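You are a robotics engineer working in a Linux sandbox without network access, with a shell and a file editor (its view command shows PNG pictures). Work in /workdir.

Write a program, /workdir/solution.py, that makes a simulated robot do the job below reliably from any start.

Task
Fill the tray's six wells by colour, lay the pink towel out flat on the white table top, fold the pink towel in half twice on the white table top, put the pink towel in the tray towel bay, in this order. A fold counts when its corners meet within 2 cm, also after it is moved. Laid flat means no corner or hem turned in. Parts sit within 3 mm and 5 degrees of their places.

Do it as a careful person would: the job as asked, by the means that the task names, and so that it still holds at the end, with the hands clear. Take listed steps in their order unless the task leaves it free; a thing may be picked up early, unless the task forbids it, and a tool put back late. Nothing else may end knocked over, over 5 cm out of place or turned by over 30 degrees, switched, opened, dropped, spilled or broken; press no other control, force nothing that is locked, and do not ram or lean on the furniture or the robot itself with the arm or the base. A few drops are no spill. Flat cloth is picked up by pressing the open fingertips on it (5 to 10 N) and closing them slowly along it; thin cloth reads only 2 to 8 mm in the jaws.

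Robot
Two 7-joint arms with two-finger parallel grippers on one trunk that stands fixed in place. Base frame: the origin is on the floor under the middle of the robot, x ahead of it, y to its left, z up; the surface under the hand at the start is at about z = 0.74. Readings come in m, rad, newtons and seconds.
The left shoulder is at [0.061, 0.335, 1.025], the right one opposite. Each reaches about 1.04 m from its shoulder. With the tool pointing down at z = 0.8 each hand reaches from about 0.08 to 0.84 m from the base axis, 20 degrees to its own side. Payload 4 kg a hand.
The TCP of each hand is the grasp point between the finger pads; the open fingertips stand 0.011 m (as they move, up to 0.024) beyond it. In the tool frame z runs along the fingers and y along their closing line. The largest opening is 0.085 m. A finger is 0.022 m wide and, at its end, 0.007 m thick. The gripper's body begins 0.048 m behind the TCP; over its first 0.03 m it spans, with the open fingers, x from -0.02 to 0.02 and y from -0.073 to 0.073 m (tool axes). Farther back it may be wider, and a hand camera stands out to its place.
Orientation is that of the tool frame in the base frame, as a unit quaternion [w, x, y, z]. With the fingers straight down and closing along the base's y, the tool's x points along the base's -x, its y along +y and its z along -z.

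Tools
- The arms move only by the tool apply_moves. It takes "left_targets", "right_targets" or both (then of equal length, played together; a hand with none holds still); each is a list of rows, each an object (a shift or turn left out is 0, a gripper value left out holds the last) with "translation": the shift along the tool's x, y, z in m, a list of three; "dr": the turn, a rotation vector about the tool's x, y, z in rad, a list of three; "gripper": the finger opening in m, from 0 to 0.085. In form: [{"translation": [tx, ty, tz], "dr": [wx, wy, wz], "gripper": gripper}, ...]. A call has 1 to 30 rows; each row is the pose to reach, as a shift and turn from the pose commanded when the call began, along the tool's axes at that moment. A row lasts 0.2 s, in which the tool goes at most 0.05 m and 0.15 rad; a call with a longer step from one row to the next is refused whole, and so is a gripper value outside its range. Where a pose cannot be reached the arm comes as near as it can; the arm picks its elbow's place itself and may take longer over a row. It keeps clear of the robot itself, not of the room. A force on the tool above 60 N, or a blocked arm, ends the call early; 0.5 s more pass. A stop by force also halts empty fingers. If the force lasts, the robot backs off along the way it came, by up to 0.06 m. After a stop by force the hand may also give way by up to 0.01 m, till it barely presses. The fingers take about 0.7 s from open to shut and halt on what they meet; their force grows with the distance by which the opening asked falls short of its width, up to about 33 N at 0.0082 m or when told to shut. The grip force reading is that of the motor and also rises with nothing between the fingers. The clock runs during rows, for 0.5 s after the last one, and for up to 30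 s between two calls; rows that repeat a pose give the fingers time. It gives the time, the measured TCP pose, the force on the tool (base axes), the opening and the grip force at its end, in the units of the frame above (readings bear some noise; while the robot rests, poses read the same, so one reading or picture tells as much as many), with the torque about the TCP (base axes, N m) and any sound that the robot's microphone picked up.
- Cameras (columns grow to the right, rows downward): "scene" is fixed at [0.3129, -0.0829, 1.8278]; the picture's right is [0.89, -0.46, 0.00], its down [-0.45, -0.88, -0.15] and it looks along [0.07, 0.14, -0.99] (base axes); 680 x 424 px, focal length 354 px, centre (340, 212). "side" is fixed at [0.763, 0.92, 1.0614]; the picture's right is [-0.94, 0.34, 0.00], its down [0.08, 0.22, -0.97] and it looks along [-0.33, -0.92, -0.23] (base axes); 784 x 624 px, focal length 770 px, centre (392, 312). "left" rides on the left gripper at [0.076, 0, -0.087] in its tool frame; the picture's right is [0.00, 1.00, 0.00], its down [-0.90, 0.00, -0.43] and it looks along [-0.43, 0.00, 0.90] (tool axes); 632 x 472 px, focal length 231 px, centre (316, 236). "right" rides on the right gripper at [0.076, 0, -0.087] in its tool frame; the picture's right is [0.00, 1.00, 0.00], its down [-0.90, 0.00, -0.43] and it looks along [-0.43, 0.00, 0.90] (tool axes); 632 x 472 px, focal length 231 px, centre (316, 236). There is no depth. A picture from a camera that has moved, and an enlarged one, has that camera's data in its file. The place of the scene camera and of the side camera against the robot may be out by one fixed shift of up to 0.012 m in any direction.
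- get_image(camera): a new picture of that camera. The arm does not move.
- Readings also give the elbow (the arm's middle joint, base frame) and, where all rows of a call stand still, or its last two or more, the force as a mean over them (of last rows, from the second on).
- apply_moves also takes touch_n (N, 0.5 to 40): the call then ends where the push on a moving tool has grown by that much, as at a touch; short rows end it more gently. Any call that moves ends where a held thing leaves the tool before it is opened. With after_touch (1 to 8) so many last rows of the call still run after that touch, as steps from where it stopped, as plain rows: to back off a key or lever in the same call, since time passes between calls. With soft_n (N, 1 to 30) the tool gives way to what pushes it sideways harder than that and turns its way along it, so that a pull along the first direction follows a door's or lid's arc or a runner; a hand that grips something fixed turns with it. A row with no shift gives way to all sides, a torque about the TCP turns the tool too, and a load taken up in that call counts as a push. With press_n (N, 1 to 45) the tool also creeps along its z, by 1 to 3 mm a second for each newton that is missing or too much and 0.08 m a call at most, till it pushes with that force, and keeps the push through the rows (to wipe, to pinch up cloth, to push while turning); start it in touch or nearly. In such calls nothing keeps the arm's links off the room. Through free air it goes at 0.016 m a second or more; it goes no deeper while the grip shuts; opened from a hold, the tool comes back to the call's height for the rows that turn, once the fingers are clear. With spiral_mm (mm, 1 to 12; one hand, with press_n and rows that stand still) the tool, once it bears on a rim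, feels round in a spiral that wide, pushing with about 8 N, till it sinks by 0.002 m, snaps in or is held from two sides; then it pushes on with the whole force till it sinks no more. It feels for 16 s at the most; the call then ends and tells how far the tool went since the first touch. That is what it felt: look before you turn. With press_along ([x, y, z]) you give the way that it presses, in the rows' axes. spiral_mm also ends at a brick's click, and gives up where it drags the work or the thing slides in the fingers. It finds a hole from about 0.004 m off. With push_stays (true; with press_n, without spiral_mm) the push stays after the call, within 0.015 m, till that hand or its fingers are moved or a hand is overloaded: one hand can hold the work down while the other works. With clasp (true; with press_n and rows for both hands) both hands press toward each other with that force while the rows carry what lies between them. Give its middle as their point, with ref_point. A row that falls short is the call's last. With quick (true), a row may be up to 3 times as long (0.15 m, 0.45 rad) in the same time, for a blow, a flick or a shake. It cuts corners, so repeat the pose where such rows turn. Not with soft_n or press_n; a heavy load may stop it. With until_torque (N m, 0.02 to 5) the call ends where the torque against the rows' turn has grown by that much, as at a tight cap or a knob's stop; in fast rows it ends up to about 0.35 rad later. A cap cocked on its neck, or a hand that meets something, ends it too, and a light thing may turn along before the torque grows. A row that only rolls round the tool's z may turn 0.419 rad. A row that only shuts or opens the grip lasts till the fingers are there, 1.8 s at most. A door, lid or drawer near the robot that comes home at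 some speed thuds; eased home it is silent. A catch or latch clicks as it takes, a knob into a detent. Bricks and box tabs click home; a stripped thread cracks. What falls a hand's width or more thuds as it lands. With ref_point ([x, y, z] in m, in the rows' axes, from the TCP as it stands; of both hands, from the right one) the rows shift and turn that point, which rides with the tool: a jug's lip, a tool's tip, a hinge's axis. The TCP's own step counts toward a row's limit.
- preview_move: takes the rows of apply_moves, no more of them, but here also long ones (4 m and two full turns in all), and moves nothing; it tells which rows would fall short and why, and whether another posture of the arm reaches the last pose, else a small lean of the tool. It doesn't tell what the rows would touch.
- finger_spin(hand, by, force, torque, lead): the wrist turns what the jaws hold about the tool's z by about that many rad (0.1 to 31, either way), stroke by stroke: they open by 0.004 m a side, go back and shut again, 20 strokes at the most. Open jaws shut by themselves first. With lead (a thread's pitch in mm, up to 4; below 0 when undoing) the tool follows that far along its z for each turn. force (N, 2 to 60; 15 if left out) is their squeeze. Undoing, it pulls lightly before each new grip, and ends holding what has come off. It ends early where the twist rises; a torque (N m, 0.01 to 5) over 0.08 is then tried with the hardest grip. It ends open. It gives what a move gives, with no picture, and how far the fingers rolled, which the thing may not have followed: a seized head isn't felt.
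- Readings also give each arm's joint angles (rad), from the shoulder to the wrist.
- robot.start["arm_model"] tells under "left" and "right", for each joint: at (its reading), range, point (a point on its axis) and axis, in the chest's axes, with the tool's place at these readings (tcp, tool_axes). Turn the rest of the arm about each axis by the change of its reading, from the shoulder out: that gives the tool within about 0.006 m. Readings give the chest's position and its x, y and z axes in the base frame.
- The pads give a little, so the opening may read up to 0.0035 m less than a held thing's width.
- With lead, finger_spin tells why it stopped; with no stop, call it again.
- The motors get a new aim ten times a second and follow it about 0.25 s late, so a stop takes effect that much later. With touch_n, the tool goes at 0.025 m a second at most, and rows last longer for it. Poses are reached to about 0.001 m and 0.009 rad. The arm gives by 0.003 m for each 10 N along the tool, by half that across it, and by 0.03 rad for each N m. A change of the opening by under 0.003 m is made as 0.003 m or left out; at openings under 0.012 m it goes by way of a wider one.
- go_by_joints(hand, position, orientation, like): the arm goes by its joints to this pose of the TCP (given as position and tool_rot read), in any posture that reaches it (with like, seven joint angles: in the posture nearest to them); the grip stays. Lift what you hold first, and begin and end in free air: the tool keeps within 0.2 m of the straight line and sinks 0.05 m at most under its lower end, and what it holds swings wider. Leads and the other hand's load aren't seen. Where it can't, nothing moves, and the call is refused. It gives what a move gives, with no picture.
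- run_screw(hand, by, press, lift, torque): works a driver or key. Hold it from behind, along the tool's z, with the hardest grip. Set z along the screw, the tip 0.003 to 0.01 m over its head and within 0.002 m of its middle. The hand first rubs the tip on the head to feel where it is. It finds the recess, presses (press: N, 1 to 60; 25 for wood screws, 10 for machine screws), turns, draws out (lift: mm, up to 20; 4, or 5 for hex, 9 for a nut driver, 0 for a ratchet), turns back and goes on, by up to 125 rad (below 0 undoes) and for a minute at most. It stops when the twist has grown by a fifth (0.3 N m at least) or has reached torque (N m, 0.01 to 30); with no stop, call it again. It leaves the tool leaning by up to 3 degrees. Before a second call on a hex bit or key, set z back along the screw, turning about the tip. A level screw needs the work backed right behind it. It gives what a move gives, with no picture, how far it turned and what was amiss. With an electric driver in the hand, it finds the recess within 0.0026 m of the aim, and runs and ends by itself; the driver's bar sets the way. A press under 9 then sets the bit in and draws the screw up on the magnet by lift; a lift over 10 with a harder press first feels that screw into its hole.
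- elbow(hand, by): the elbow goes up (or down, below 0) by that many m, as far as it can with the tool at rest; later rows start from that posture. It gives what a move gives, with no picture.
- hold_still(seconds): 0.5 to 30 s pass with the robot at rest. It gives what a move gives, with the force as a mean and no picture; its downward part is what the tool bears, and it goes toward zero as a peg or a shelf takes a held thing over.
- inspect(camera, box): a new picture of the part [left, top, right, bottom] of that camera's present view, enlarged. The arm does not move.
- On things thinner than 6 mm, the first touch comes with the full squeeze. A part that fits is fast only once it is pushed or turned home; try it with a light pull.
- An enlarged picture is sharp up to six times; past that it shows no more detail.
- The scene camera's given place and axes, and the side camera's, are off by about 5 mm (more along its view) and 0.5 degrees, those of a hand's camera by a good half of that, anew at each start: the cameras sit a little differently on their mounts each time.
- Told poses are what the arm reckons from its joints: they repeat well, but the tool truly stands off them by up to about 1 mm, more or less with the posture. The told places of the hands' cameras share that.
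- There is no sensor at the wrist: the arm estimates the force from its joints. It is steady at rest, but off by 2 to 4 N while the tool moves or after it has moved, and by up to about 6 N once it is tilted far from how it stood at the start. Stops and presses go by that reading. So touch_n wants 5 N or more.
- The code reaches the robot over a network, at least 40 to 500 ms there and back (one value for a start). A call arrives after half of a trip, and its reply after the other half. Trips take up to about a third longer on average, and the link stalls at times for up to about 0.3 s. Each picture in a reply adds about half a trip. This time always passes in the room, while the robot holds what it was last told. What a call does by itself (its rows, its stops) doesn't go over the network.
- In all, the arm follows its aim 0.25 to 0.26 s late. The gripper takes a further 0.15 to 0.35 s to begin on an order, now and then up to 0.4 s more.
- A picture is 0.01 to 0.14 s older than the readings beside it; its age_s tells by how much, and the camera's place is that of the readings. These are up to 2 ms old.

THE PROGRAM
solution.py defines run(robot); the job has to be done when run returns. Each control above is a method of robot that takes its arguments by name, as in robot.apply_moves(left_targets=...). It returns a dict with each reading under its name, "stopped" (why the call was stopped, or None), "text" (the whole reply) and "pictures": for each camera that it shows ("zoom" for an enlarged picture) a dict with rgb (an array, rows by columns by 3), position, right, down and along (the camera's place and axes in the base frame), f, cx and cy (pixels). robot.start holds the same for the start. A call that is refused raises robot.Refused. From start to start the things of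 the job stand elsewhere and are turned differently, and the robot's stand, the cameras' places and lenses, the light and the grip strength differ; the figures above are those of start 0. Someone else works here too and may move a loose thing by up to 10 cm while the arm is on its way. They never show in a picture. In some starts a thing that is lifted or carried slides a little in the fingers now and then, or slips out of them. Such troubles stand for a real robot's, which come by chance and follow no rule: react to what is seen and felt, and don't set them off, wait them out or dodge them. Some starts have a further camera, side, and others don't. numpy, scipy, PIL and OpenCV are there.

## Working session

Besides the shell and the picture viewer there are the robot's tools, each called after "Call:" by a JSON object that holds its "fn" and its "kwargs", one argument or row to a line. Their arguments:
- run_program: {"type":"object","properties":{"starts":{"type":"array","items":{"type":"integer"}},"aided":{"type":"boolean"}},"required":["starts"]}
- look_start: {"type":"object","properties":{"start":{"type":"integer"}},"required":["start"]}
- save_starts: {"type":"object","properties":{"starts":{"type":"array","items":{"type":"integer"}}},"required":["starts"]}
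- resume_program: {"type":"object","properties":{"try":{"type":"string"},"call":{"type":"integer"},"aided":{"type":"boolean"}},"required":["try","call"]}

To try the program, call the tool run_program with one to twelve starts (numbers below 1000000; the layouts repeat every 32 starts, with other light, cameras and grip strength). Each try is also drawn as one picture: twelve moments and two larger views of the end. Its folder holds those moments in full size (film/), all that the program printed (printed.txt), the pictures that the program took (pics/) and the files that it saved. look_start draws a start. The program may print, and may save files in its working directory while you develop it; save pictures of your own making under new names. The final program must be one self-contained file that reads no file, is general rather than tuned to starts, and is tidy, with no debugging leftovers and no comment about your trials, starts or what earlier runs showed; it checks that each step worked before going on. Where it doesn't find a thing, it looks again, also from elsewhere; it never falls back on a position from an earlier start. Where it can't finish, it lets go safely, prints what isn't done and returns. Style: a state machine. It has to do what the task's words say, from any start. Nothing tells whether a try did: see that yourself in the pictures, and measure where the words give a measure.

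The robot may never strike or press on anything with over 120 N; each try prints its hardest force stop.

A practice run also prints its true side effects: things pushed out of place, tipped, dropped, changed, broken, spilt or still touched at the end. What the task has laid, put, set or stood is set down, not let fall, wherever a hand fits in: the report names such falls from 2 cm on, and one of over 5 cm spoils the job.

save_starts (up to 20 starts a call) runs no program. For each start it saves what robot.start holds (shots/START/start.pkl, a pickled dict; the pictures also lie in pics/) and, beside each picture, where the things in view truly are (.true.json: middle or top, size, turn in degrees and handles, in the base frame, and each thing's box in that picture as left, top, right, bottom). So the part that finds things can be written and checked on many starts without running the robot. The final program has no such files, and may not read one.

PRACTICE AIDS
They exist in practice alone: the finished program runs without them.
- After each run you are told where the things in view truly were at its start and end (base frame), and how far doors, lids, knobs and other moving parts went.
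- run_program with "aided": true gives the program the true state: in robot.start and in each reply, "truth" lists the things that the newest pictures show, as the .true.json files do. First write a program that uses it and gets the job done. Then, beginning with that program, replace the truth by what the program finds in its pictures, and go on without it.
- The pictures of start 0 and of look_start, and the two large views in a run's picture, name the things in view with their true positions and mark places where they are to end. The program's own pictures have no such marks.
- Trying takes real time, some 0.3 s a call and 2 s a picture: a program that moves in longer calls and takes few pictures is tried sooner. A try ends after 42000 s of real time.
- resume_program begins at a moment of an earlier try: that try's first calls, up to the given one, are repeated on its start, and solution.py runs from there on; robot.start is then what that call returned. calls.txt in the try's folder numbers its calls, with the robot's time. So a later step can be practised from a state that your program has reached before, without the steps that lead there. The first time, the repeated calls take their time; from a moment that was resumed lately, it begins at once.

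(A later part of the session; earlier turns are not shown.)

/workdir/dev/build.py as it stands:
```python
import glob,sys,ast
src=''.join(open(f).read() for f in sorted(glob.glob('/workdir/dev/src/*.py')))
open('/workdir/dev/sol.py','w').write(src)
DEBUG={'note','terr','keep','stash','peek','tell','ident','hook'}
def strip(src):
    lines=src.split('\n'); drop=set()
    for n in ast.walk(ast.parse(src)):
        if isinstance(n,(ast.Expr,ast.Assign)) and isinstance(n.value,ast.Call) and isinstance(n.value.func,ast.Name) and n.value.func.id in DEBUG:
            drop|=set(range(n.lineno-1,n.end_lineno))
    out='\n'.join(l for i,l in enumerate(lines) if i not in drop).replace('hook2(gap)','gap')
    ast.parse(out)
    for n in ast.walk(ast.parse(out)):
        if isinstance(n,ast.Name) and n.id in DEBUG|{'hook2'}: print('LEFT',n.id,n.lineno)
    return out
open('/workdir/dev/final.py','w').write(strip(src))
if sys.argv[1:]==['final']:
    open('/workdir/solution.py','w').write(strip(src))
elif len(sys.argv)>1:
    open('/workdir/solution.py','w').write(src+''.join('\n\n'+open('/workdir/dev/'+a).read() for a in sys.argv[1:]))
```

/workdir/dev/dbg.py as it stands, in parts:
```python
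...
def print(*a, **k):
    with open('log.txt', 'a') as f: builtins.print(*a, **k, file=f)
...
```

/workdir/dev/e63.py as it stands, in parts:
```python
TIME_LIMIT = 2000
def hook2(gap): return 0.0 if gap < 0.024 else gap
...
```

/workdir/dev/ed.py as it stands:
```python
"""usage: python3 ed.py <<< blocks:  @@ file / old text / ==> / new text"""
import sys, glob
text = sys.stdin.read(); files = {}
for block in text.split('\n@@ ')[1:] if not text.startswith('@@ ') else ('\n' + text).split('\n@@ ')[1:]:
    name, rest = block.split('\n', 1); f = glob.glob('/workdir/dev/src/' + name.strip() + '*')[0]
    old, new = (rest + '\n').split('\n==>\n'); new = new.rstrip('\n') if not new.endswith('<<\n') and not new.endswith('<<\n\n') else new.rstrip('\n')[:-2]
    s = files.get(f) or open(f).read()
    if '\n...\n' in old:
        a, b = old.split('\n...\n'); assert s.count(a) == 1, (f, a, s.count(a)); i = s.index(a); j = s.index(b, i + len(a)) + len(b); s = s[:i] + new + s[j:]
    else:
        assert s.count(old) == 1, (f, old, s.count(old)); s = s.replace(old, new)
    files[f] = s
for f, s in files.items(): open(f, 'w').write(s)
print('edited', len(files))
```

```bash
cd /workdir/dev; cat src/50_relief.py | sed -n '/^def layer_corners/,$p'; grep -n "^def \|^class " src/50_relief.py; cat off.py
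```

```text
def layer_corners(view, guess, outward, z, reach):
    """The corners of the cloth's layers near a place, that of the uppermost layer first. Their hems
    face the two ways in outward. Seen from above, a hem ends in the shadow that it casts on what
    lies under it, and only the hems of the uppermost layer run on uncovered."""
    cell, length, farther = 0.0004, 32, 36
    offsets = grid((-reach - (length + farther) * cell,) * 2, (reach,) * 2, cell)
    pixels = view.project(at_height(guess + offsets @ outward, z))
    cloth = blurred(view.sample(view.mask("pink"), pixels), 1)
    light = blurred(view.sample(np.log(view.rgb.sum(-1) + 6), pixels), 1) + cloth
    seen = cv2.erode(view.sees(pixels).astype(np.uint8), np.ones((9, 9)))
    hems, run_on = [], []
    for axis in (0, 1):
        drop = np.maximum(-np.gradient(light, axis=axis), 0) * (np.roll(cloth, 2, axis) > 0.5) * seen
        crest = drop >= np.maximum(np.roll(drop, 1, axis), np.roll(drop, -1, axis))
        edge = cv2.dilate((np.clip(drop / 0.014 - 0.6, 0, 1) * crest).astype(np.float32), np.ones((3, 3)))
        shares = []
        for end in range(-12, 13, 2):
            line = cv2.line(np.zeros((25, length + 1), np.float32), (length - 1, 12), (0, 12 + end), 1.0)
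            line, anchor = (line, (length, 12)) if axis == 0 else (line.T, (12, length))
            shares.append(cv2.filter2D(edge, -1, line / line.sum(), anchor=anchor, borderType=cv2.BORDER_CONSTANT))
        hems.append(np.max(shares, 0))
        run_on.append(np.roll(cv2.dilate(hems[-1], np.ones((21, 1) if axis == 0 else (1, 21))), farther, 1 - axis))
    score = np.minimum(*hems) * (offsets > -reach).all(-1)
    ranking, least, corners = blurred(score, 1.2), max(0.85, score.max()) - 0.13, []
    while score.max() > least:
        best = np.unravel_index((ranking * (score > least)).argmax(), score.shape)
        corners.append((np.minimum(*run_on)[best] < 0.65, offsets[best].sum(), best))
        score = np.where(norm(offsets - offsets[best]) < 0.004, 0, score)
    return [guess + offsets[best] @ outward for *_, best in sorted(corners)]
14:class Spot:
23:class Corner:
33:def blurred(image, sigma):
37:def weave(view):
46:def fit_line(points):
54:def crossing(a, along_a, b, along_b):
58:class Relief:
185:def is_square(view, corner, outward, z):
195:def outline_corners(view, guess, outward, z, reach):
206:def layer_corners(view, guess, outward, z, reach):
import pickle, glob, sys
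import sol
from sol import *
sol.note = lambda *a: None
def view_of(p):
    v = View(p, p['white']); v.raw = p['rgb']; v.hidden = np.unpackbits(p['hidden'])[:v.height * v.width].reshape(v.height, v.width) * np.uint8(255); return v
def load(f):
    d = pickle.load(open(f, 'rb')); d['views'] = [view_of(p) for p in d['views']]; return d
def draw(d, r=None, size=420, label=''):
    r = r or Relief(d['views'], d['low'], d['high'], 0.74)
    places = grid(r.middle - 0.25, r.middle + 0.25, 0.5 / size)[:size, :size]
    v = d['views'][0]
    rgb = v.sample(v.rgb, v.project(at_height(places, 0.746)))[..., ::-1]
    rgb = np.clip(rgb * 190 / v.white[::-1], 0, 255).astype(np.uint8)
    col = cv2.applyColorMap(np.clip(r.value(r.height, places) / 0.045 * 255, 0, 255).astype(np.uint8), cv2.COLORMAP_TURBO)
    col[~r.value(r.covered, places)] = 255
    rgb, col = (np.ascontiguousarray(x[::-1, ::-1]) for x in (rgb, col))
    def px(xy): q = (r.middle + 0.25 - np.asarray(xy)[:2]) * size / 0.5; return int(q[1]), int(q[0])
    for p in r.outline[r.is_hem]: cv2.circle(rgb, px(p), 1, (255, 0, 0), -1)
    for c in r.corners: cv2.circle(rgb, px(c.xy), 7, (0, 255, 255), 2)
    pairs = r.hem_pairs()
    if pairs: cv2.line(rgb, px(pairs[0][0].xy), px(pairs[0][1].xy), (0, 0, 0), 2)
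    t = d['truth'].get('pink towel')
    if t:
        for k, c in enumerate(t['own_corners']):
            for im in (rgb, col): cv2.circle(im, px(c), 3, (0, 160, 0), -1)
        label += ' %d%%' % (100 * t['lies_open'])
    cv2.putText(rgb, label + (' FLAT' if r.lies_flat(0) else ''), (4, 14), 0, .5, (0, 0, 0), 1)
    return rgb, col
def sheet(rows, out='/workdir/dev/m1.png'):
    w = max(len(r) for r in rows); blank = np.full_like(rows[0][0], 255)
    cv2.imwrite(out, np.vstack([np.hstack(r + [blank] * (w - len(r))) for r in rows]))
if __name__ == '__main__':
    size = int(sys.argv[1]); both = sys.argv[2] == 'b'; rows = []
    for run in sys.argv[3:]:
        ims = [draw(load(f), size=size, label=run.split('start')[-1] + '/' + f.split('/')[-1][1:3]) for f in sorted(glob.glob(run + '/k*_relief.pkl'))[:9]]
        if ims:
            rows.append([i[0] for i in ims])
            if both: rows.append([i[1] for i in ims])
    sheet(rows)
```

```bash
cd /workdir/dev; python3 ed.py <<'EOF'
@@ 70
STOW_MIDDLE = (0.075, 0.016)
==>
STOW_MIDDLE = (0.071, 0.006)
EOF
sed -i 's/^TIME_LIMIT = 2000/TIME_LIMIT = 2100/' e63.py; python3 build.py dbg.py e63.py; cd ..; python3 -c "import solution; print(solution.TIME_LIMIT, solution.STOW_MIDDLE)"; python3 dev/undef.py solution.py | grep -v "unused local"; cp -r dev/src dev/src_ctx17
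```

```text
edited 1
2100 (0.071, 0.006)
unused globals ['USE_TRUTH', 'revive', 'run', 'time', 'under_look']
unused methods []
unread attrs set()
```

Call:
{"fn": "run_program", "kwargs": {
  "starts": [116,117,118,119,120,121,122,123,124,125,126,127],
  "aided": true
}}

```text
start 116: the program ran to its end; ended at 1810 s after 1191 calls; force stops 0; side effects: none; picture: runs/105_start116/film.png
truly, at the start (base frame, m): green mask cup middle [0.565, 0.381, 0.763], turned -90.0 degrees; orange scrub pot middle [0.634, 0.318, 0.765], turned -91.0 degrees; blue toner flask middle [0.562, 0.131, 0.783], turned 2.0 degrees; black charcoal tub middle [0.587, 0.082, 0.766], turned -96.0 degrees; red balm stick middle [0.381, 0.009, 0.771], turned 51.0 degrees; purple face roller middle [0.805, 0.364, 0.796], turned 163.0 degrees; pink towel middle [0.781, 0.204, 0.759], its own corners [[0.79, 0.216, 0.743], [0.891, 0.164, 0.747], [0.676, 0.138, 0.743], [0.759, 0.333, 0.743]], 37% lying open; white table top top [0.608, -0.256, 0.74], turned 90.0 degrees; tray towel bay top [0.39, 0.225, 0.745], turned 90.0 degrees; facial tray middle [0.39, 0.269, 0.752], turned -90.0 degrees; roller holder middle [0.648, 0.393, 0.753], turned -90.0 degrees
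truly, at the end (base frame, m): green mask cup middle [0.464, 0.374, 0.768], turned -89.0 degrees; orange scrub pot middle [0.402, 0.393, 0.77], turned -62.0 degrees; blue toner flask middle [0.36, 0.35, 0.788], turned -14.0 degrees; black charcoal tub middle [0.304, 0.367, 0.771], turned -50.0 degrees; red balm stick middle [0.341, 0.398, 0.776], turned 36.0 degrees; purple face roller middle [0.412, 0.345, 0.801], turned 180.0 degrees; pink towel middle [0.385, 0.225, 0.759], its own corners [[0.466, 0.154, 0.764], [0.454, 0.154, 0.748], [0.457, 0.159, 0.753], [0.459, 0.147, 0.757]], 25% lying open; white table top top [0.608, -0.256, 0.74], turned 90.0 degrees; tray towel bay top [0.39, 0.225, 0.745], turned 90.0 degrees; facial tray middle [0.39, 0.269, 0.752], turned -90.0 degrees; folded grey t-shirt middle [0.462, -0.79, 0.769], turned -89.0 degrees; folded grey t-shirt middle [0.479, -0.785, 0.749], turned -91.0 degrees

start 117: the program ran to its end; ended at 1860 s after 1372 calls; force stops 0; side effects: none; picture: runs/105_start117/film.png
truly, at the start (base frame, m): green mask cup middle [0.502, 0.398, 0.763], turned -109.0 degrees; orange scrub pot middle [0.501, 0.253, 0.765], turned -117.0 degrees; blue toner flask middle [0.519, 0.166, 0.783], turned 152.0 degrees; black charcoal tub middle [0.549, -0.117, 0.766], turned 99.0 degrees; red balm stick middle [0.613, -0.103, 0.771], turned -82.0 degrees; purple face roller middle [0.668, 0.011, 0.796], turned 70.0 degrees; pink towel middle [0.713, 0.125, 0.759], its own corners [[0.724, 0.132, 0.743], [0.825, 0.089, 0.745], [0.602, 0.029, 0.743], [0.684, 0.255, 0.743]], 37% lying open; white table top top [0.558, -0.306, 0.74], turned 90.0 degrees; tray towel bay top [0.34, 0.175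, 0.745], turned 90.0 degrees; roller holder middle [0.598, 0.343, 0.753], turned -90.0 degrees; facial tray middle [0.34, 0.219, 0.752], turned -90.0 degrees
truly, at the end (base frame, m): green mask cup middle [0.415, 0.324, 0.768], turned -110.0 degrees; orange scrub pot middle [0.352, 0.343, 0.77], turned -87.0 degrees; blue toner flask middle [0.31, 0.301, 0.788], turned 137.0 degrees; black charcoal tub middle [0.255, 0.317, 0.771], turned 68.0 degrees; red balm stick middle [0.293, 0.349, 0.776], turned 68.0 degrees; purple face roller middle [0.362, 0.294, 0.801], turned 165.0 degrees; pink towel middle [0.342, 0.181, 0.757], its own corners [[0.409, 0.101, 0.757], [0.402, 0.088, 0.748], [0.41, 0.108, 0.748], [0.414, 0.104, 0.766]], 26% lying open; white table top top [0.558, -0.306, 0.74], turned 90.0 degrees; tray towel bay top [0.34, 0.175, 0.745], turned 90.0 degrees; facial tray middle [0.34, 0.219, 0.752], turned -90.0 degrees; folded grey t-shirt middle [0.412, -0.84, 0.769], turned -89.0 degrees; folded grey t-shirt middle [0.429, -0.835, 0.749], turned -91.0 degrees; roller holder middle [0.598, 0.343, 0.753], turned -90.0 degrees

start 118: the program ran to its end; ended at 2091 s after 1267 calls; force stops 0; side effects: none; picture: runs/105_start118/film.png
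truly, at the start (base frame, m): green mask cup middle [0.501, 0.262, 0.763], turned -99.0 degrees; orange scrub pot middle [0.547, 0.19, 0.765], turned -2.0 degrees; blue toner flask middle [0.604, 0.245, 0.783], turned -102.0 degrees; black charcoal tub middle [0.367, -0.149, 0.766], turned -146.0 degrees; red balm stick middle [0.656, 0.015, 0.771], turned 93.0 degrees; purple face roller middle [0.597, 0.319, 0.8], turned -93.0 degrees; pink towel middle [0.735, 0.117, 0.758], its own corners [[0.75, 0.122, 0.743], [0.85, 0.086, 0.747], [0.636, 0.041, 0.743], [0.704, 0.244, 0.743]], 37% lying open; white table top top [0.558, -0.356, 0.74], turned 90.0 degrees; tray towel bay top [0.34, 0.125, 0.745], turned 90.0 degrees; roller holder middle [0.597, 0.318, 0.753], turned -93.0 degrees; facial tray middle [0.34, 0.169, 0.752], turned -90.0 degrees
truly, at the end (base frame, m): green mask cup middle [0.414, 0.273, 0.768], turned -98.0 degrees; orange scrub pot middle [0.351, 0.292, 0.77], turned 27.0 degrees; blue toner flask middle [0.31, 0.251, 0.788], turned -87.0 degrees; black charcoal tub middle [0.254, 0.266, 0.771], turned -100.0 degrees; red balm stick middle [0.291, 0.299, 0.776], turned 81.0 degrees; purple face roller middle [0.362, 0.244, 0.801], turned 165.0 degrees; pink towel middle [0.335, 0.133, 0.759], its own corners [[0.418, 0.066, 0.763], [0.404, 0.059, 0.748], [0.407, 0.061, 0.753], [0.411, 0.055, 0.76]], 26% lying open; white table top top [0.558, -0.356, 0.74], turned 90.0 degrees; tray towel bay top [0.34, 0.124, 0.745], turned 90.0 degrees; facial tray middle [0.34, 0.168, 0.752], turned -90.0 degrees; folded grey t-shirt middle [0.412, -0.89, 0.769], turned -89.0 degrees; folded grey t-shirt middle [0.429, -0.885, 0.749], turned -91.0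 degrees

start 119: the program ran to its end; ended at 2104 s after 1283 calls; force stops 0; side effects: none; picture: runs/105_start119/film.png
truly, at the start (base frame, m): green mask cup middle [0.561, 0.341, 0.763], turned -151.0 degrees; orange scrub pot middle [0.584, 0.161, 0.765], turned -79.0 degrees; blue toner flask middle [0.504, 0.021, 0.783], turned -41.0 degrees; black charcoal tub middle [0.519, -0.051, 0.766], turned -156.0 degrees; red balm stick middle [0.556, 0.272, 0.771], turned -169.0 degrees; purple face roller middle [0.78, 0.369, 0.796], turned -158.0 degrees; pink towel middle [0.796, 0.207, 0.758], its own corners [[0.803, 0.219, 0.743], [0.908, 0.18, 0.746], [0.694, 0.099, 0.743], [0.752, 0.336, 0.743]], 35% lying open; white table top top [0.608, -0.256, 0.74], turned 90.0 degrees; tray towel bay top [0.39, 0.225, 0.745], turned 90.0 degrees; roller holder middle [0.648, 0.393, 0.753], turned -90.0 degrees; facial tray middle [0.39, 0.269, 0.752], turned -90.0 degrees
truly, at the end (base frame, m): green mask cup middle [0.463, 0.374, 0.768], turned -151.0 degrees; orange scrub pot middle [0.401, 0.392, 0.77], turned -49.0 degrees; blue toner flask middle [0.36, 0.351, 0.788], turned -41.0 degrees; black charcoal tub middle [0.306, 0.366, 0.771], turned -112.0 degrees; red balm stick middle [0.342, 0.399, 0.776], turned -154.0 degrees; purple face roller middle [0.412, 0.345, 0.801], turned 180.0 degrees; pink towel middle [0.391, 0.232, 0.757], its own corners [[0.455, 0.155, 0.767], [0.459, 0.146, 0.756], [0.45, 0.144, 0.749], [0.468, 0.161, 0.754]], 27% lying open; white table top top [0.608, -0.256, 0.74], turned 90.0 degrees; tray towel bay top [0.39, 0.225, 0.745], turned 90.0 degrees; facial tray middle [0.39, 0.269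, 0.752], turned -90.0 degrees; folded grey t-shirt middle [0.462, -0.79, 0.769], turned -89.0 degrees; folded grey t-shirt middle [0.479, -0.785, 0.749], turned -91.0 degrees

start 120: the program ran to its end; ended at 1940 s after 1054 calls; force stops 0; side effects: none; picture: runs/105_start120/film.png
truly, at the start (base frame, m): green mask cup middle [0.554, 0.418, 0.763], turned 139.0 degrees; orange scrub pot middle [0.545, 0.335, 0.765], turned -76.0 degrees; blue toner flask middle [0.718, 0.095, 0.783], turned -138.0 degrees; black charcoal tub middle [0.552, 0.027, 0.766], turned -38.0 degrees; red balm stick middle [0.665, 0.063, 0.771], turned 38.0 degrees; purple face roller middle [0.613, 0.283, 0.796], turned 13.0 degrees; pink towel middle [0.785, 0.217, 0.759], its own corners [[0.797, 0.225, 0.743], [0.896, 0.179, 0.747], [0.674, 0.115, 0.743], [0.757, 0.348, 0.743]], 37% lying open; white table top top [0.608, -0.256, 0.74], turned 90.0 degrees; tray towel bay top [0.39, 0.225, 0.745], turned 90.0 degrees; facial tray middle [0.39, 0.269, 0.752], turned -90.0 degrees; roller holder middle [0.648, 0.393, 0.753], turned -90.0 degrees
truly, at the end (base frame, m): green mask cup middle [0.464, 0.373, 0.768], turned 109.0 degrees; orange scrub pot middle [0.402, 0.393, 0.77], turned -61.0 degrees; blue toner flask middle [0.36, 0.351, 0.788], turned -108.0 degrees; black charcoal tub middle [0.305, 0.367, 0.771], turned 6.0 degrees; red balm stick middle [0.342, 0.398, 0.776], turned 24.0 degrees; purple face roller middle [0.411, 0.345, 0.801], turned 0.0 degrees; pink towel middle [0.393, 0.233, 0.757], its own corners [[0.457, 0.166, 0.748], [0.455, 0.15, 0.765], [0.461, 0.15, 0.758], [0.46, 0.145, 0.748]], 26% lying open; white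 table top top [0.608, -0.256, 0.74], turned 90.0 degrees; tray towel bay top [0.39, 0.225, 0.745], turned 90.0 degrees; facial tray middle [0.39, 0.269, 0.752], turned -90.0 degrees; folded grey t-shirt middle [0.462, -0.79, 0.769], turned -89.0 degrees; folded grey t-shirt middle [0.479, -0.785, 0.749], turned -91.0 degrees; roller holder middle [0.648, 0.393, 0.753], turned -90.0 degrees

start 121: the program ran to its end; ended at 1922 s after 1035 calls; force stops 0; side effects: none; picture: runs/105_start121/film.png
truly, at the start (base frame, m): green mask cup middle [0.511, 0.341, 0.763], turned 93.0 degrees; orange scrub pot middle [0.585, 0.051, 0.765], turned -107.0 degrees; blue toner flask middle [0.505, 0.279, 0.783], turned 21.0 degrees; black charcoal tub middle [0.473, -0.002, 0.766], turned 2.0 degrees; red balm stick middle [0.537, 0.143, 0.771], turned -137.0 degrees; purple face roller middle [0.484, 0.433, 0.796], turned 107.0 degrees; pink towel middle [0.74, 0.195, 0.76], its own corners [[0.748, 0.215, 0.743], [0.852, 0.187, 0.751], [0.654, 0.097, 0.743], [0.723, 0.297, 0.757]], 31% lying open; white table top top [0.558, -0.256, 0.74], turned 90.0 degrees; tray towel bay top [0.34, 0.225, 0.745], turned 90.0 degrees; roller holder middle [0.598, 0.393, 0.753], turned -90.0 degrees; facial tray middle [0.34, 0.269, 0.752], turned -90.0 degrees
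truly, at the end (base frame, m): green mask cup middle [0.414, 0.373, 0.768], turned 17.0 degrees; orange scrub pot middle [0.353, 0.392, 0.77], turned -62.0 degrees; blue toner flask middle [0.31, 0.35, 0.788], turned -9.0 degrees; red balm stick middle [0.293, 0.398, 0.776], turned -92.0 degrees; purple face roller middle [0.362, 0.344, 0.801], turned 180.0 degrees; pink towel middle [0.345, 0.234, 0.759], its own corners [[0.409, 0.151, 0.761], [0.412, 0.174, 0.748], [0.398, 0.142, 0.748], [0.414, 0.152, 0.75]], 26% lying open; white table top top [0.558, -0.256, 0.74], turned 90.0 degrees; tray towel bay top [0.34, 0.224, 0.745], turned 90.0 degrees; facial tray middle [0.34, 0.268, 0.752], turned -90.0 degrees; folded grey t-shirt middle [0.412, -0.79, 0.769], turned -89.0 degrees; folded grey t-shirt middle [0.429, -0.785, 0.749], turned -91.0 degrees; roller holder middle [0.598, 0.393, 0.753], turned -90.0 degrees

start 122: the program ran to its end; ended at 2054 s after 1425 calls; force stops 0; side effects: none; picture: runs/105_start122/film.png
truly, at the start (base frame, m): green mask cup middle [0.608, 0.46, 0.763], turned -137.0 degrees; orange scrub pot middle [0.642, 0.353, 0.765], turned -99.0 degrees; blue toner flask middle [0.627, 0.266, 0.783], turned 143.0 degrees; black charcoal tub middle [0.489, 0.084, 0.766], turned -66.0 degrees; red balm stick middle [0.581, 0.103, 0.771], turned -141.0 degrees; purple face roller middle [0.662, 0.124, 0.796], turned -103.0 degrees; pink towel middle [0.834, 0.263, 0.758], its own corners [[0.847, 0.273, 0.743], [0.949, 0.237, 0.745], [0.74, 0.187, 0.743], [0.797, 0.383, 0.743]], 35% lying open; white table top top [0.658, -0.206, 0.74], turned 90.0 degrees; tray towel bay top [0.44, 0.275, 0.745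], turned 90.0 degrees; roller holder middle [0.698, 0.443, 0.753], turned -90.0 degrees; facial tray middle [0.44, 0.319, 0.752], turned -90.0 degrees
truly, at the end (base frame, m): green mask cup middle [0.514, 0.423, 0.768], turned -137.0 degrees; orange scrub pot middle [0.452, 0.442, 0.77], turned -84.0 degrees; blue toner flask middle [0.411, 0.4, 0.788], turned 114.0 degrees; black charcoal tub middle [0.356, 0.416, 0.771], turned -21.0 degrees; red balm stick middle [0.392, 0.448, 0.776], turned -81.0 degrees; purple face roller middle [0.462, 0.394, 0.801], turned 14.0 degrees; pink towel middle [0.436, 0.276, 0.757], its own corners [[0.504, 0.198, 0.76], [0.507, 0.191, 0.754], [0.506, 0.201, 0.748], [0.508, 0.206, 0.764]], 26% lying open; white table top top [0.658, -0.206, 0.74], turned 90.0 degrees; tray towel bay top [0.44, 0.274, 0.745], turned 90.0 degrees; facial tray middle [0.44, 0.318, 0.752], turned -90.0 degrees; folded grey t-shirt middle [0.512, -0.74, 0.769], turned -89.0 degrees; folded grey t-shirt middle [0.529, -0.735, 0.749], turned -91.0 degrees

start 123: the program ran to its end; ended at 1679 s after 1156 calls; force stops 0; side effects: none; picture: runs/105_start123/film.png
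truly, at the start (base frame, m): green mask cup middle [0.502, 0.338, 0.763], turned 33.0 degrees; orange scrub pot middle [0.539, 0.158, 0.765], turned 9.0 degrees; blue toner flask middle [0.674, 0.356, 0.783], turned 5.0 degrees; black charcoal tub middle [0.587, 0.015, 0.766], turned 110.0 degrees; red balm stick middle [0.589, -0.092, 0.771], turned 169.0 degrees; purple face roller middle [0.573, 0.265, 0.796], turned 75.0 degrees; pink towel middle [0.746, 0.135, 0.759], its own corners [[0.755, 0.145, 0.743], [0.857, 0.094, 0.747], [0.643, 0.07, 0.743], [0.73, 0.261, 0.744]], 37% lying open; white table top top [0.558, -0.306, 0.74], turned 90.0 degrees; tray towel bay top [0.34, 0.175, 0.745], turned 90.0 degrees; roller holder middle [0.598, 0.344, 0.753], turned -90.0 degrees; facial tray middle [0.34, 0.219, 0.752], turned -90.0 degrees
truly, at the end (base frame, m): green mask cup middle [0.414, 0.323, 0.768], turned 33.0 degrees; orange scrub pot middle [0.351, 0.342, 0.77], turned 69.0 degrees; blue toner flask middle [0.309, 0.3, 0.788], turned -23.0 degrees; black charcoal tub middle [0.254, 0.316, 0.771], turned 124.0 degrees; red balm stick middle [0.292, 0.348, 0.776], turned -71.0 degrees; purple face roller middle [0.36, 0.294, 0.801], turned 0.0 degrees; pink towel middle [0.338, 0.175, 0.758], its own corners [[0.414, 0.105, 0.767], [0.419, 0.117, 0.75], [0.407, 0.094, 0.749], [0.418, 0.106, 0.762]], 26% lying open; white table top top [0.558, -0.306, 0.74], turned 90.0 degrees; tray towel bay top [0.34, 0.174, 0.745], turned 90.0 degrees; facial tray middle [0.34, 0.218, 0.752], turned -90.0 degrees; folded grey t-shirt middle [0.412, -0.84, 0.769], turned -89.0 degrees; folded grey t-shirt middle [0.429, -0.835, 0.749], turned -91.0 degrees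; roller holder middle [0.598, 0.344, 0.753], turned -90.0 degrees

start 124: the program ran to its end; ended at 1888 s after 1137 calls; force stops 0; side effects: none; picture: runs/105_start124/film.png
truly, at the start (base frame, m): green mask cup middle [0.512, 0.254, 0.763], turned -98.0 degrees; orange scrub pot middle [0.713, 0.306, 0.765], turned -133.0 degrees; blue toner flask middle [0.354, -0.058, 0.783], turned -121.0 degrees; black charcoal tub middle [0.571, -0.105, 0.766], turned -60.0 degrees; red balm stick middle [0.525, 0.115, 0.771], turned -65.0 degrees; purple face roller middle [0.608, 0.355, 0.796], turned -142.0 degrees; pink towel middle [0.744, 0.077, 0.758], its own corners [[0.759, 0.084, 0.743], [0.855, 0.031, 0.746], [0.639, 0.014, 0.743], [0.729, 0.208, 0.743]], 38% lying open; white table top top [0.558, -0.356, 0.74], turned 90.0 degrees; tray towel bay top [0.34, 0.125, 0.745], turned 90.0 degrees; facial tray middle [0.34, 0.169, 0.752], turned -90.0 degrees; roller holder middle [0.598, 0.294, 0.753], turned -90.0 degrees
truly, at the end (base frame, m): green mask cup middle [0.414, 0.274, 0.768], turned -98.0 degrees; orange scrub pot middle [0.352, 0.293, 0.77], turned -119.0 degrees; blue toner flask middle [0.309, 0.251, 0.788], turned -87.0 degrees; black charcoal tub middle [0.254, 0.267, 0.771], turned -90.0 degrees; red balm stick middle [0.291, 0.299, 0.776], turned 25.0 degrees; purple face roller middle [0.362, 0.245, 0.801], turned 165.0 degrees; pink towel middle [0.338, 0.122, 0.76], its own corners [[0.404, 0.043, 0.757], [0.407, 0.053, 0.748], [0.416, 0.066, 0.754], [0.408, 0.041, 0.748]], 25% lying open; white table top top [0.558, -0.356, 0.74], turned 90.0 degrees; tray towel bay top [0.34, 0.125, 0.745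], turned 90.0 degrees; facial tray middle [0.34, 0.169, 0.752], turned -90.0 degrees; folded grey t-shirt middle [0.412, -0.89, 0.769], turned -89.0 degrees; folded grey t-shirt middle [0.429, -0.885, 0.749], turned -91.0 degrees

start 125: the program ran to its end; ended at 2122 s after 1428 calls; force stops 0; side effects: none; picture: runs/105_start125/film.png
truly, at the start (base frame, m): green mask cup middle [0.513, 0.326, 0.763], turned -98.0 degrees; orange scrub pot middle [0.494, -0.156, 0.765], turned -46.0 degrees; blue toner flask middle [0.578, 0.216, 0.783], turned 63.0 degrees; black charcoal tub middle [0.501, 0.091, 0.766], turned 34.0 degrees; red balm stick middle [0.57, -0.059, 0.771], turned 114.0 degrees; purple face roller middle [0.726, 0.312, 0.796], turned -178.0 degrees; pink towel middle [0.683, 0.121, 0.758], its own corners [[0.696, 0.126, 0.743], [0.794, 0.085, 0.745], [0.572, 0.044, 0.743], [0.662, 0.244, 0.743]], 37% lying open; white table top top [0.558, -0.356, 0.74], turned 90.0 degrees; tray towel bay top [0.34, 0.125, 0.745], turned 90.0 degrees; facial tray middle [0.34, 0.169, 0.752], turned -90.0 degrees; roller holder middle [0.598, 0.293, 0.753], turned -90.0 degrees
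truly, at the end (base frame, m): green mask cup middle [0.414, 0.274, 0.768], turned -116.0 degrees; orange scrub pot middle [0.353, 0.293, 0.77], turned 14.0 degrees; blue toner flask middle [0.311, 0.25, 0.788], turned 78.0 degrees; black charcoal tub middle [0.256, 0.267, 0.771], turned 49.0 degrees; red balm stick middle [0.293, 0.299, 0.776], turned -155.0 degrees; purple face roller middle [0.362, 0.244, 0.801], turned 165.0 degrees; pink towel middle [0.479, -0.156, 0.75], its own corners [[0.319, -0.295, 0.745], [0.511, -0.158, 0.743], [0.603, -0.006, 0.748], [0.463, -0.181, 0.743]], 44% lying open; white table top top [0.558, -0.356, 0.74], turned 90.0 degrees; tray towel bay top [0.34, 0.125, 0.745], turned 90.0 degrees; folded grey t-shirt middle [0.412, -0.89, 0.769], turned -89.0 degrees; folded grey t-shirt middle [0.429, -0.885, 0.749], turned -91.0 degrees

start 126: the program ran to its end; ended at 2112 s after 1436 calls; force stops 0; side effects: none; picture: runs/105_start126/film.png
truly, at the start (base frame, m): green mask cup middle [0.519, 0.308, 0.763], turned -84.0 degrees; orange scrub pot middle [0.603, -0.048, 0.765], turned -25.0 degrees; blue toner flask middle [0.713, 0.345, 0.783], turned -60.0 degrees; black charcoal tub middle [0.511, 0.2, 0.766], turned 166.0 degrees; red balm stick middle [0.42, -0.033, 0.771], turned 152.0 degrees; purple face roller middle [0.607, 0.361, 0.8], turned -90.0 degrees; pink towel middle [0.701, 0.18, 0.759], its own corners [[0.709, 0.195, 0.743], [0.813, 0.145, 0.748], [0.602, 0.055, 0.743], [0.668, 0.311, 0.744]], 36% lying open; white table top top [0.558, -0.306, 0.74], turned 90.0 degrees; tray towel bay top [0.34, 0.175, 0.745], turned 90.0 degrees; roller holder middle [0.607,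 0.36, 0.753], turned -90.0 degrees; facial tray middle [0.34, 0.219, 0.752], turned -90.0 degrees
truly, at the end (base frame, m): green mask cup middle [0.414, 0.323, 0.768], turned -69.0 degrees; orange scrub pot middle [0.352, 0.343, 0.77], turned 21.0 degrees; blue toner flask middle [0.31, 0.301, 0.788], turned -89.0 degrees; black charcoal tub middle [0.256, 0.317, 0.771], turned -179.0 degrees; red balm stick middle [0.292, 0.349, 0.776], turned -88.0 degrees; purple face roller middle [0.362, 0.295, 0.801], turned 165.0 degrees; pink towel middle [0.338, 0.175, 0.757], its own corners [[0.413, 0.104, 0.754], [0.415, 0.106, 0.748], [0.408, 0.105, 0.766], [0.405, 0.088, 0.761]], 26% lying open; white table top top [0.558, -0.306, 0.74], turned 90.0 degrees; tray towel bay top [0.34, 0.175, 0.745], turned 90.0 degrees; facial tray middle [0.34, 0.219, 0.752], turned -90.0 degrees; folded grey t-shirt middle [0.412, -0.84, 0.769], turned -89.0 degrees; folded grey t-shirt middle [0.429, -0.835, 0.749], turned -91.0 degrees

start 127: the program ran to its end; ended at 2054 s after 1403 calls; force stops 0; side effects: none; picture: runs/105_start127/film.png
truly, at the start (base frame, m): green mask cup middle [0.613, 0.46, 0.763], turned -86.0 degrees; orange scrub pot middle [0.661, 0.372, 0.765], turned -75.0 degrees; blue toner flask middle [0.685, 0.027, 0.783], turned -167.0 degrees; black charcoal tub middle [0.651, 0.252, 0.766], turned -78.0 degrees; red balm stick middle [0.594, 0.089, 0.771], turned 99.0 degrees; purple face roller middle [0.688, 0.489, 0.796], turned -177.0 degrees; pink towel middle [0.82, 0.208, 0.759], its own corners [[0.837, 0.213, 0.743], [0.935, 0.174, 0.747], [0.718, 0.097, 0.743], [0.78, 0.34, 0.744]], 37% lying open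; white table top top [0.658, -0.206, 0.74], turned 90.0 degrees; tray towel bay top [0.44, 0.275, 0.745], turned 90.0 degrees; roller holder middle [0.698, 0.443, 0.753], turned -90.0 degrees; facial tray middle [0.44, 0.319, 0.752], turned -90.0 degrees
truly, at the end (base frame, m): green mask cup middle [0.514, 0.423, 0.768], turned -41.0 degrees; orange scrub pot middle [0.452, 0.443, 0.77], turned -60.0 degrees; blue toner flask middle [0.411, 0.401, 0.788], turned -167.0 degrees; black charcoal tub middle [0.355, 0.417, 0.771], turned -47.0 degrees; red balm stick middle [0.393, 0.449, 0.776], turned 158.0 degrees; purple face roller middle [0.462, 0.394, 0.801], turned -165.0 degrees; pink towel middle [0.44, 0.277, 0.758], its own corners [[0.51, 0.197, 0.757], [0.517, 0.213, 0.768], [0.512, 0.216, 0.748], [0.511, 0.195, 0.748]], 26% lying open; white table top top [0.658, -0.206, 0.74], turned 90.0 degrees; tray towel bay top [0.44, 0.275, 0.745], turned 90.0 degrees; facial tray middle [0.44, 0.319, 0.752], turned -90.0 degrees; folded grey t-shirt middle [0.512, -0.74, 0.769], turned -89.0 degrees; folded grey t-shirt middle [0.529, -0.735, 0.749], turned -91.0 degrees; roller holder middle [0.698, 0.443, 0.753], turned -90.0 degrees
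```

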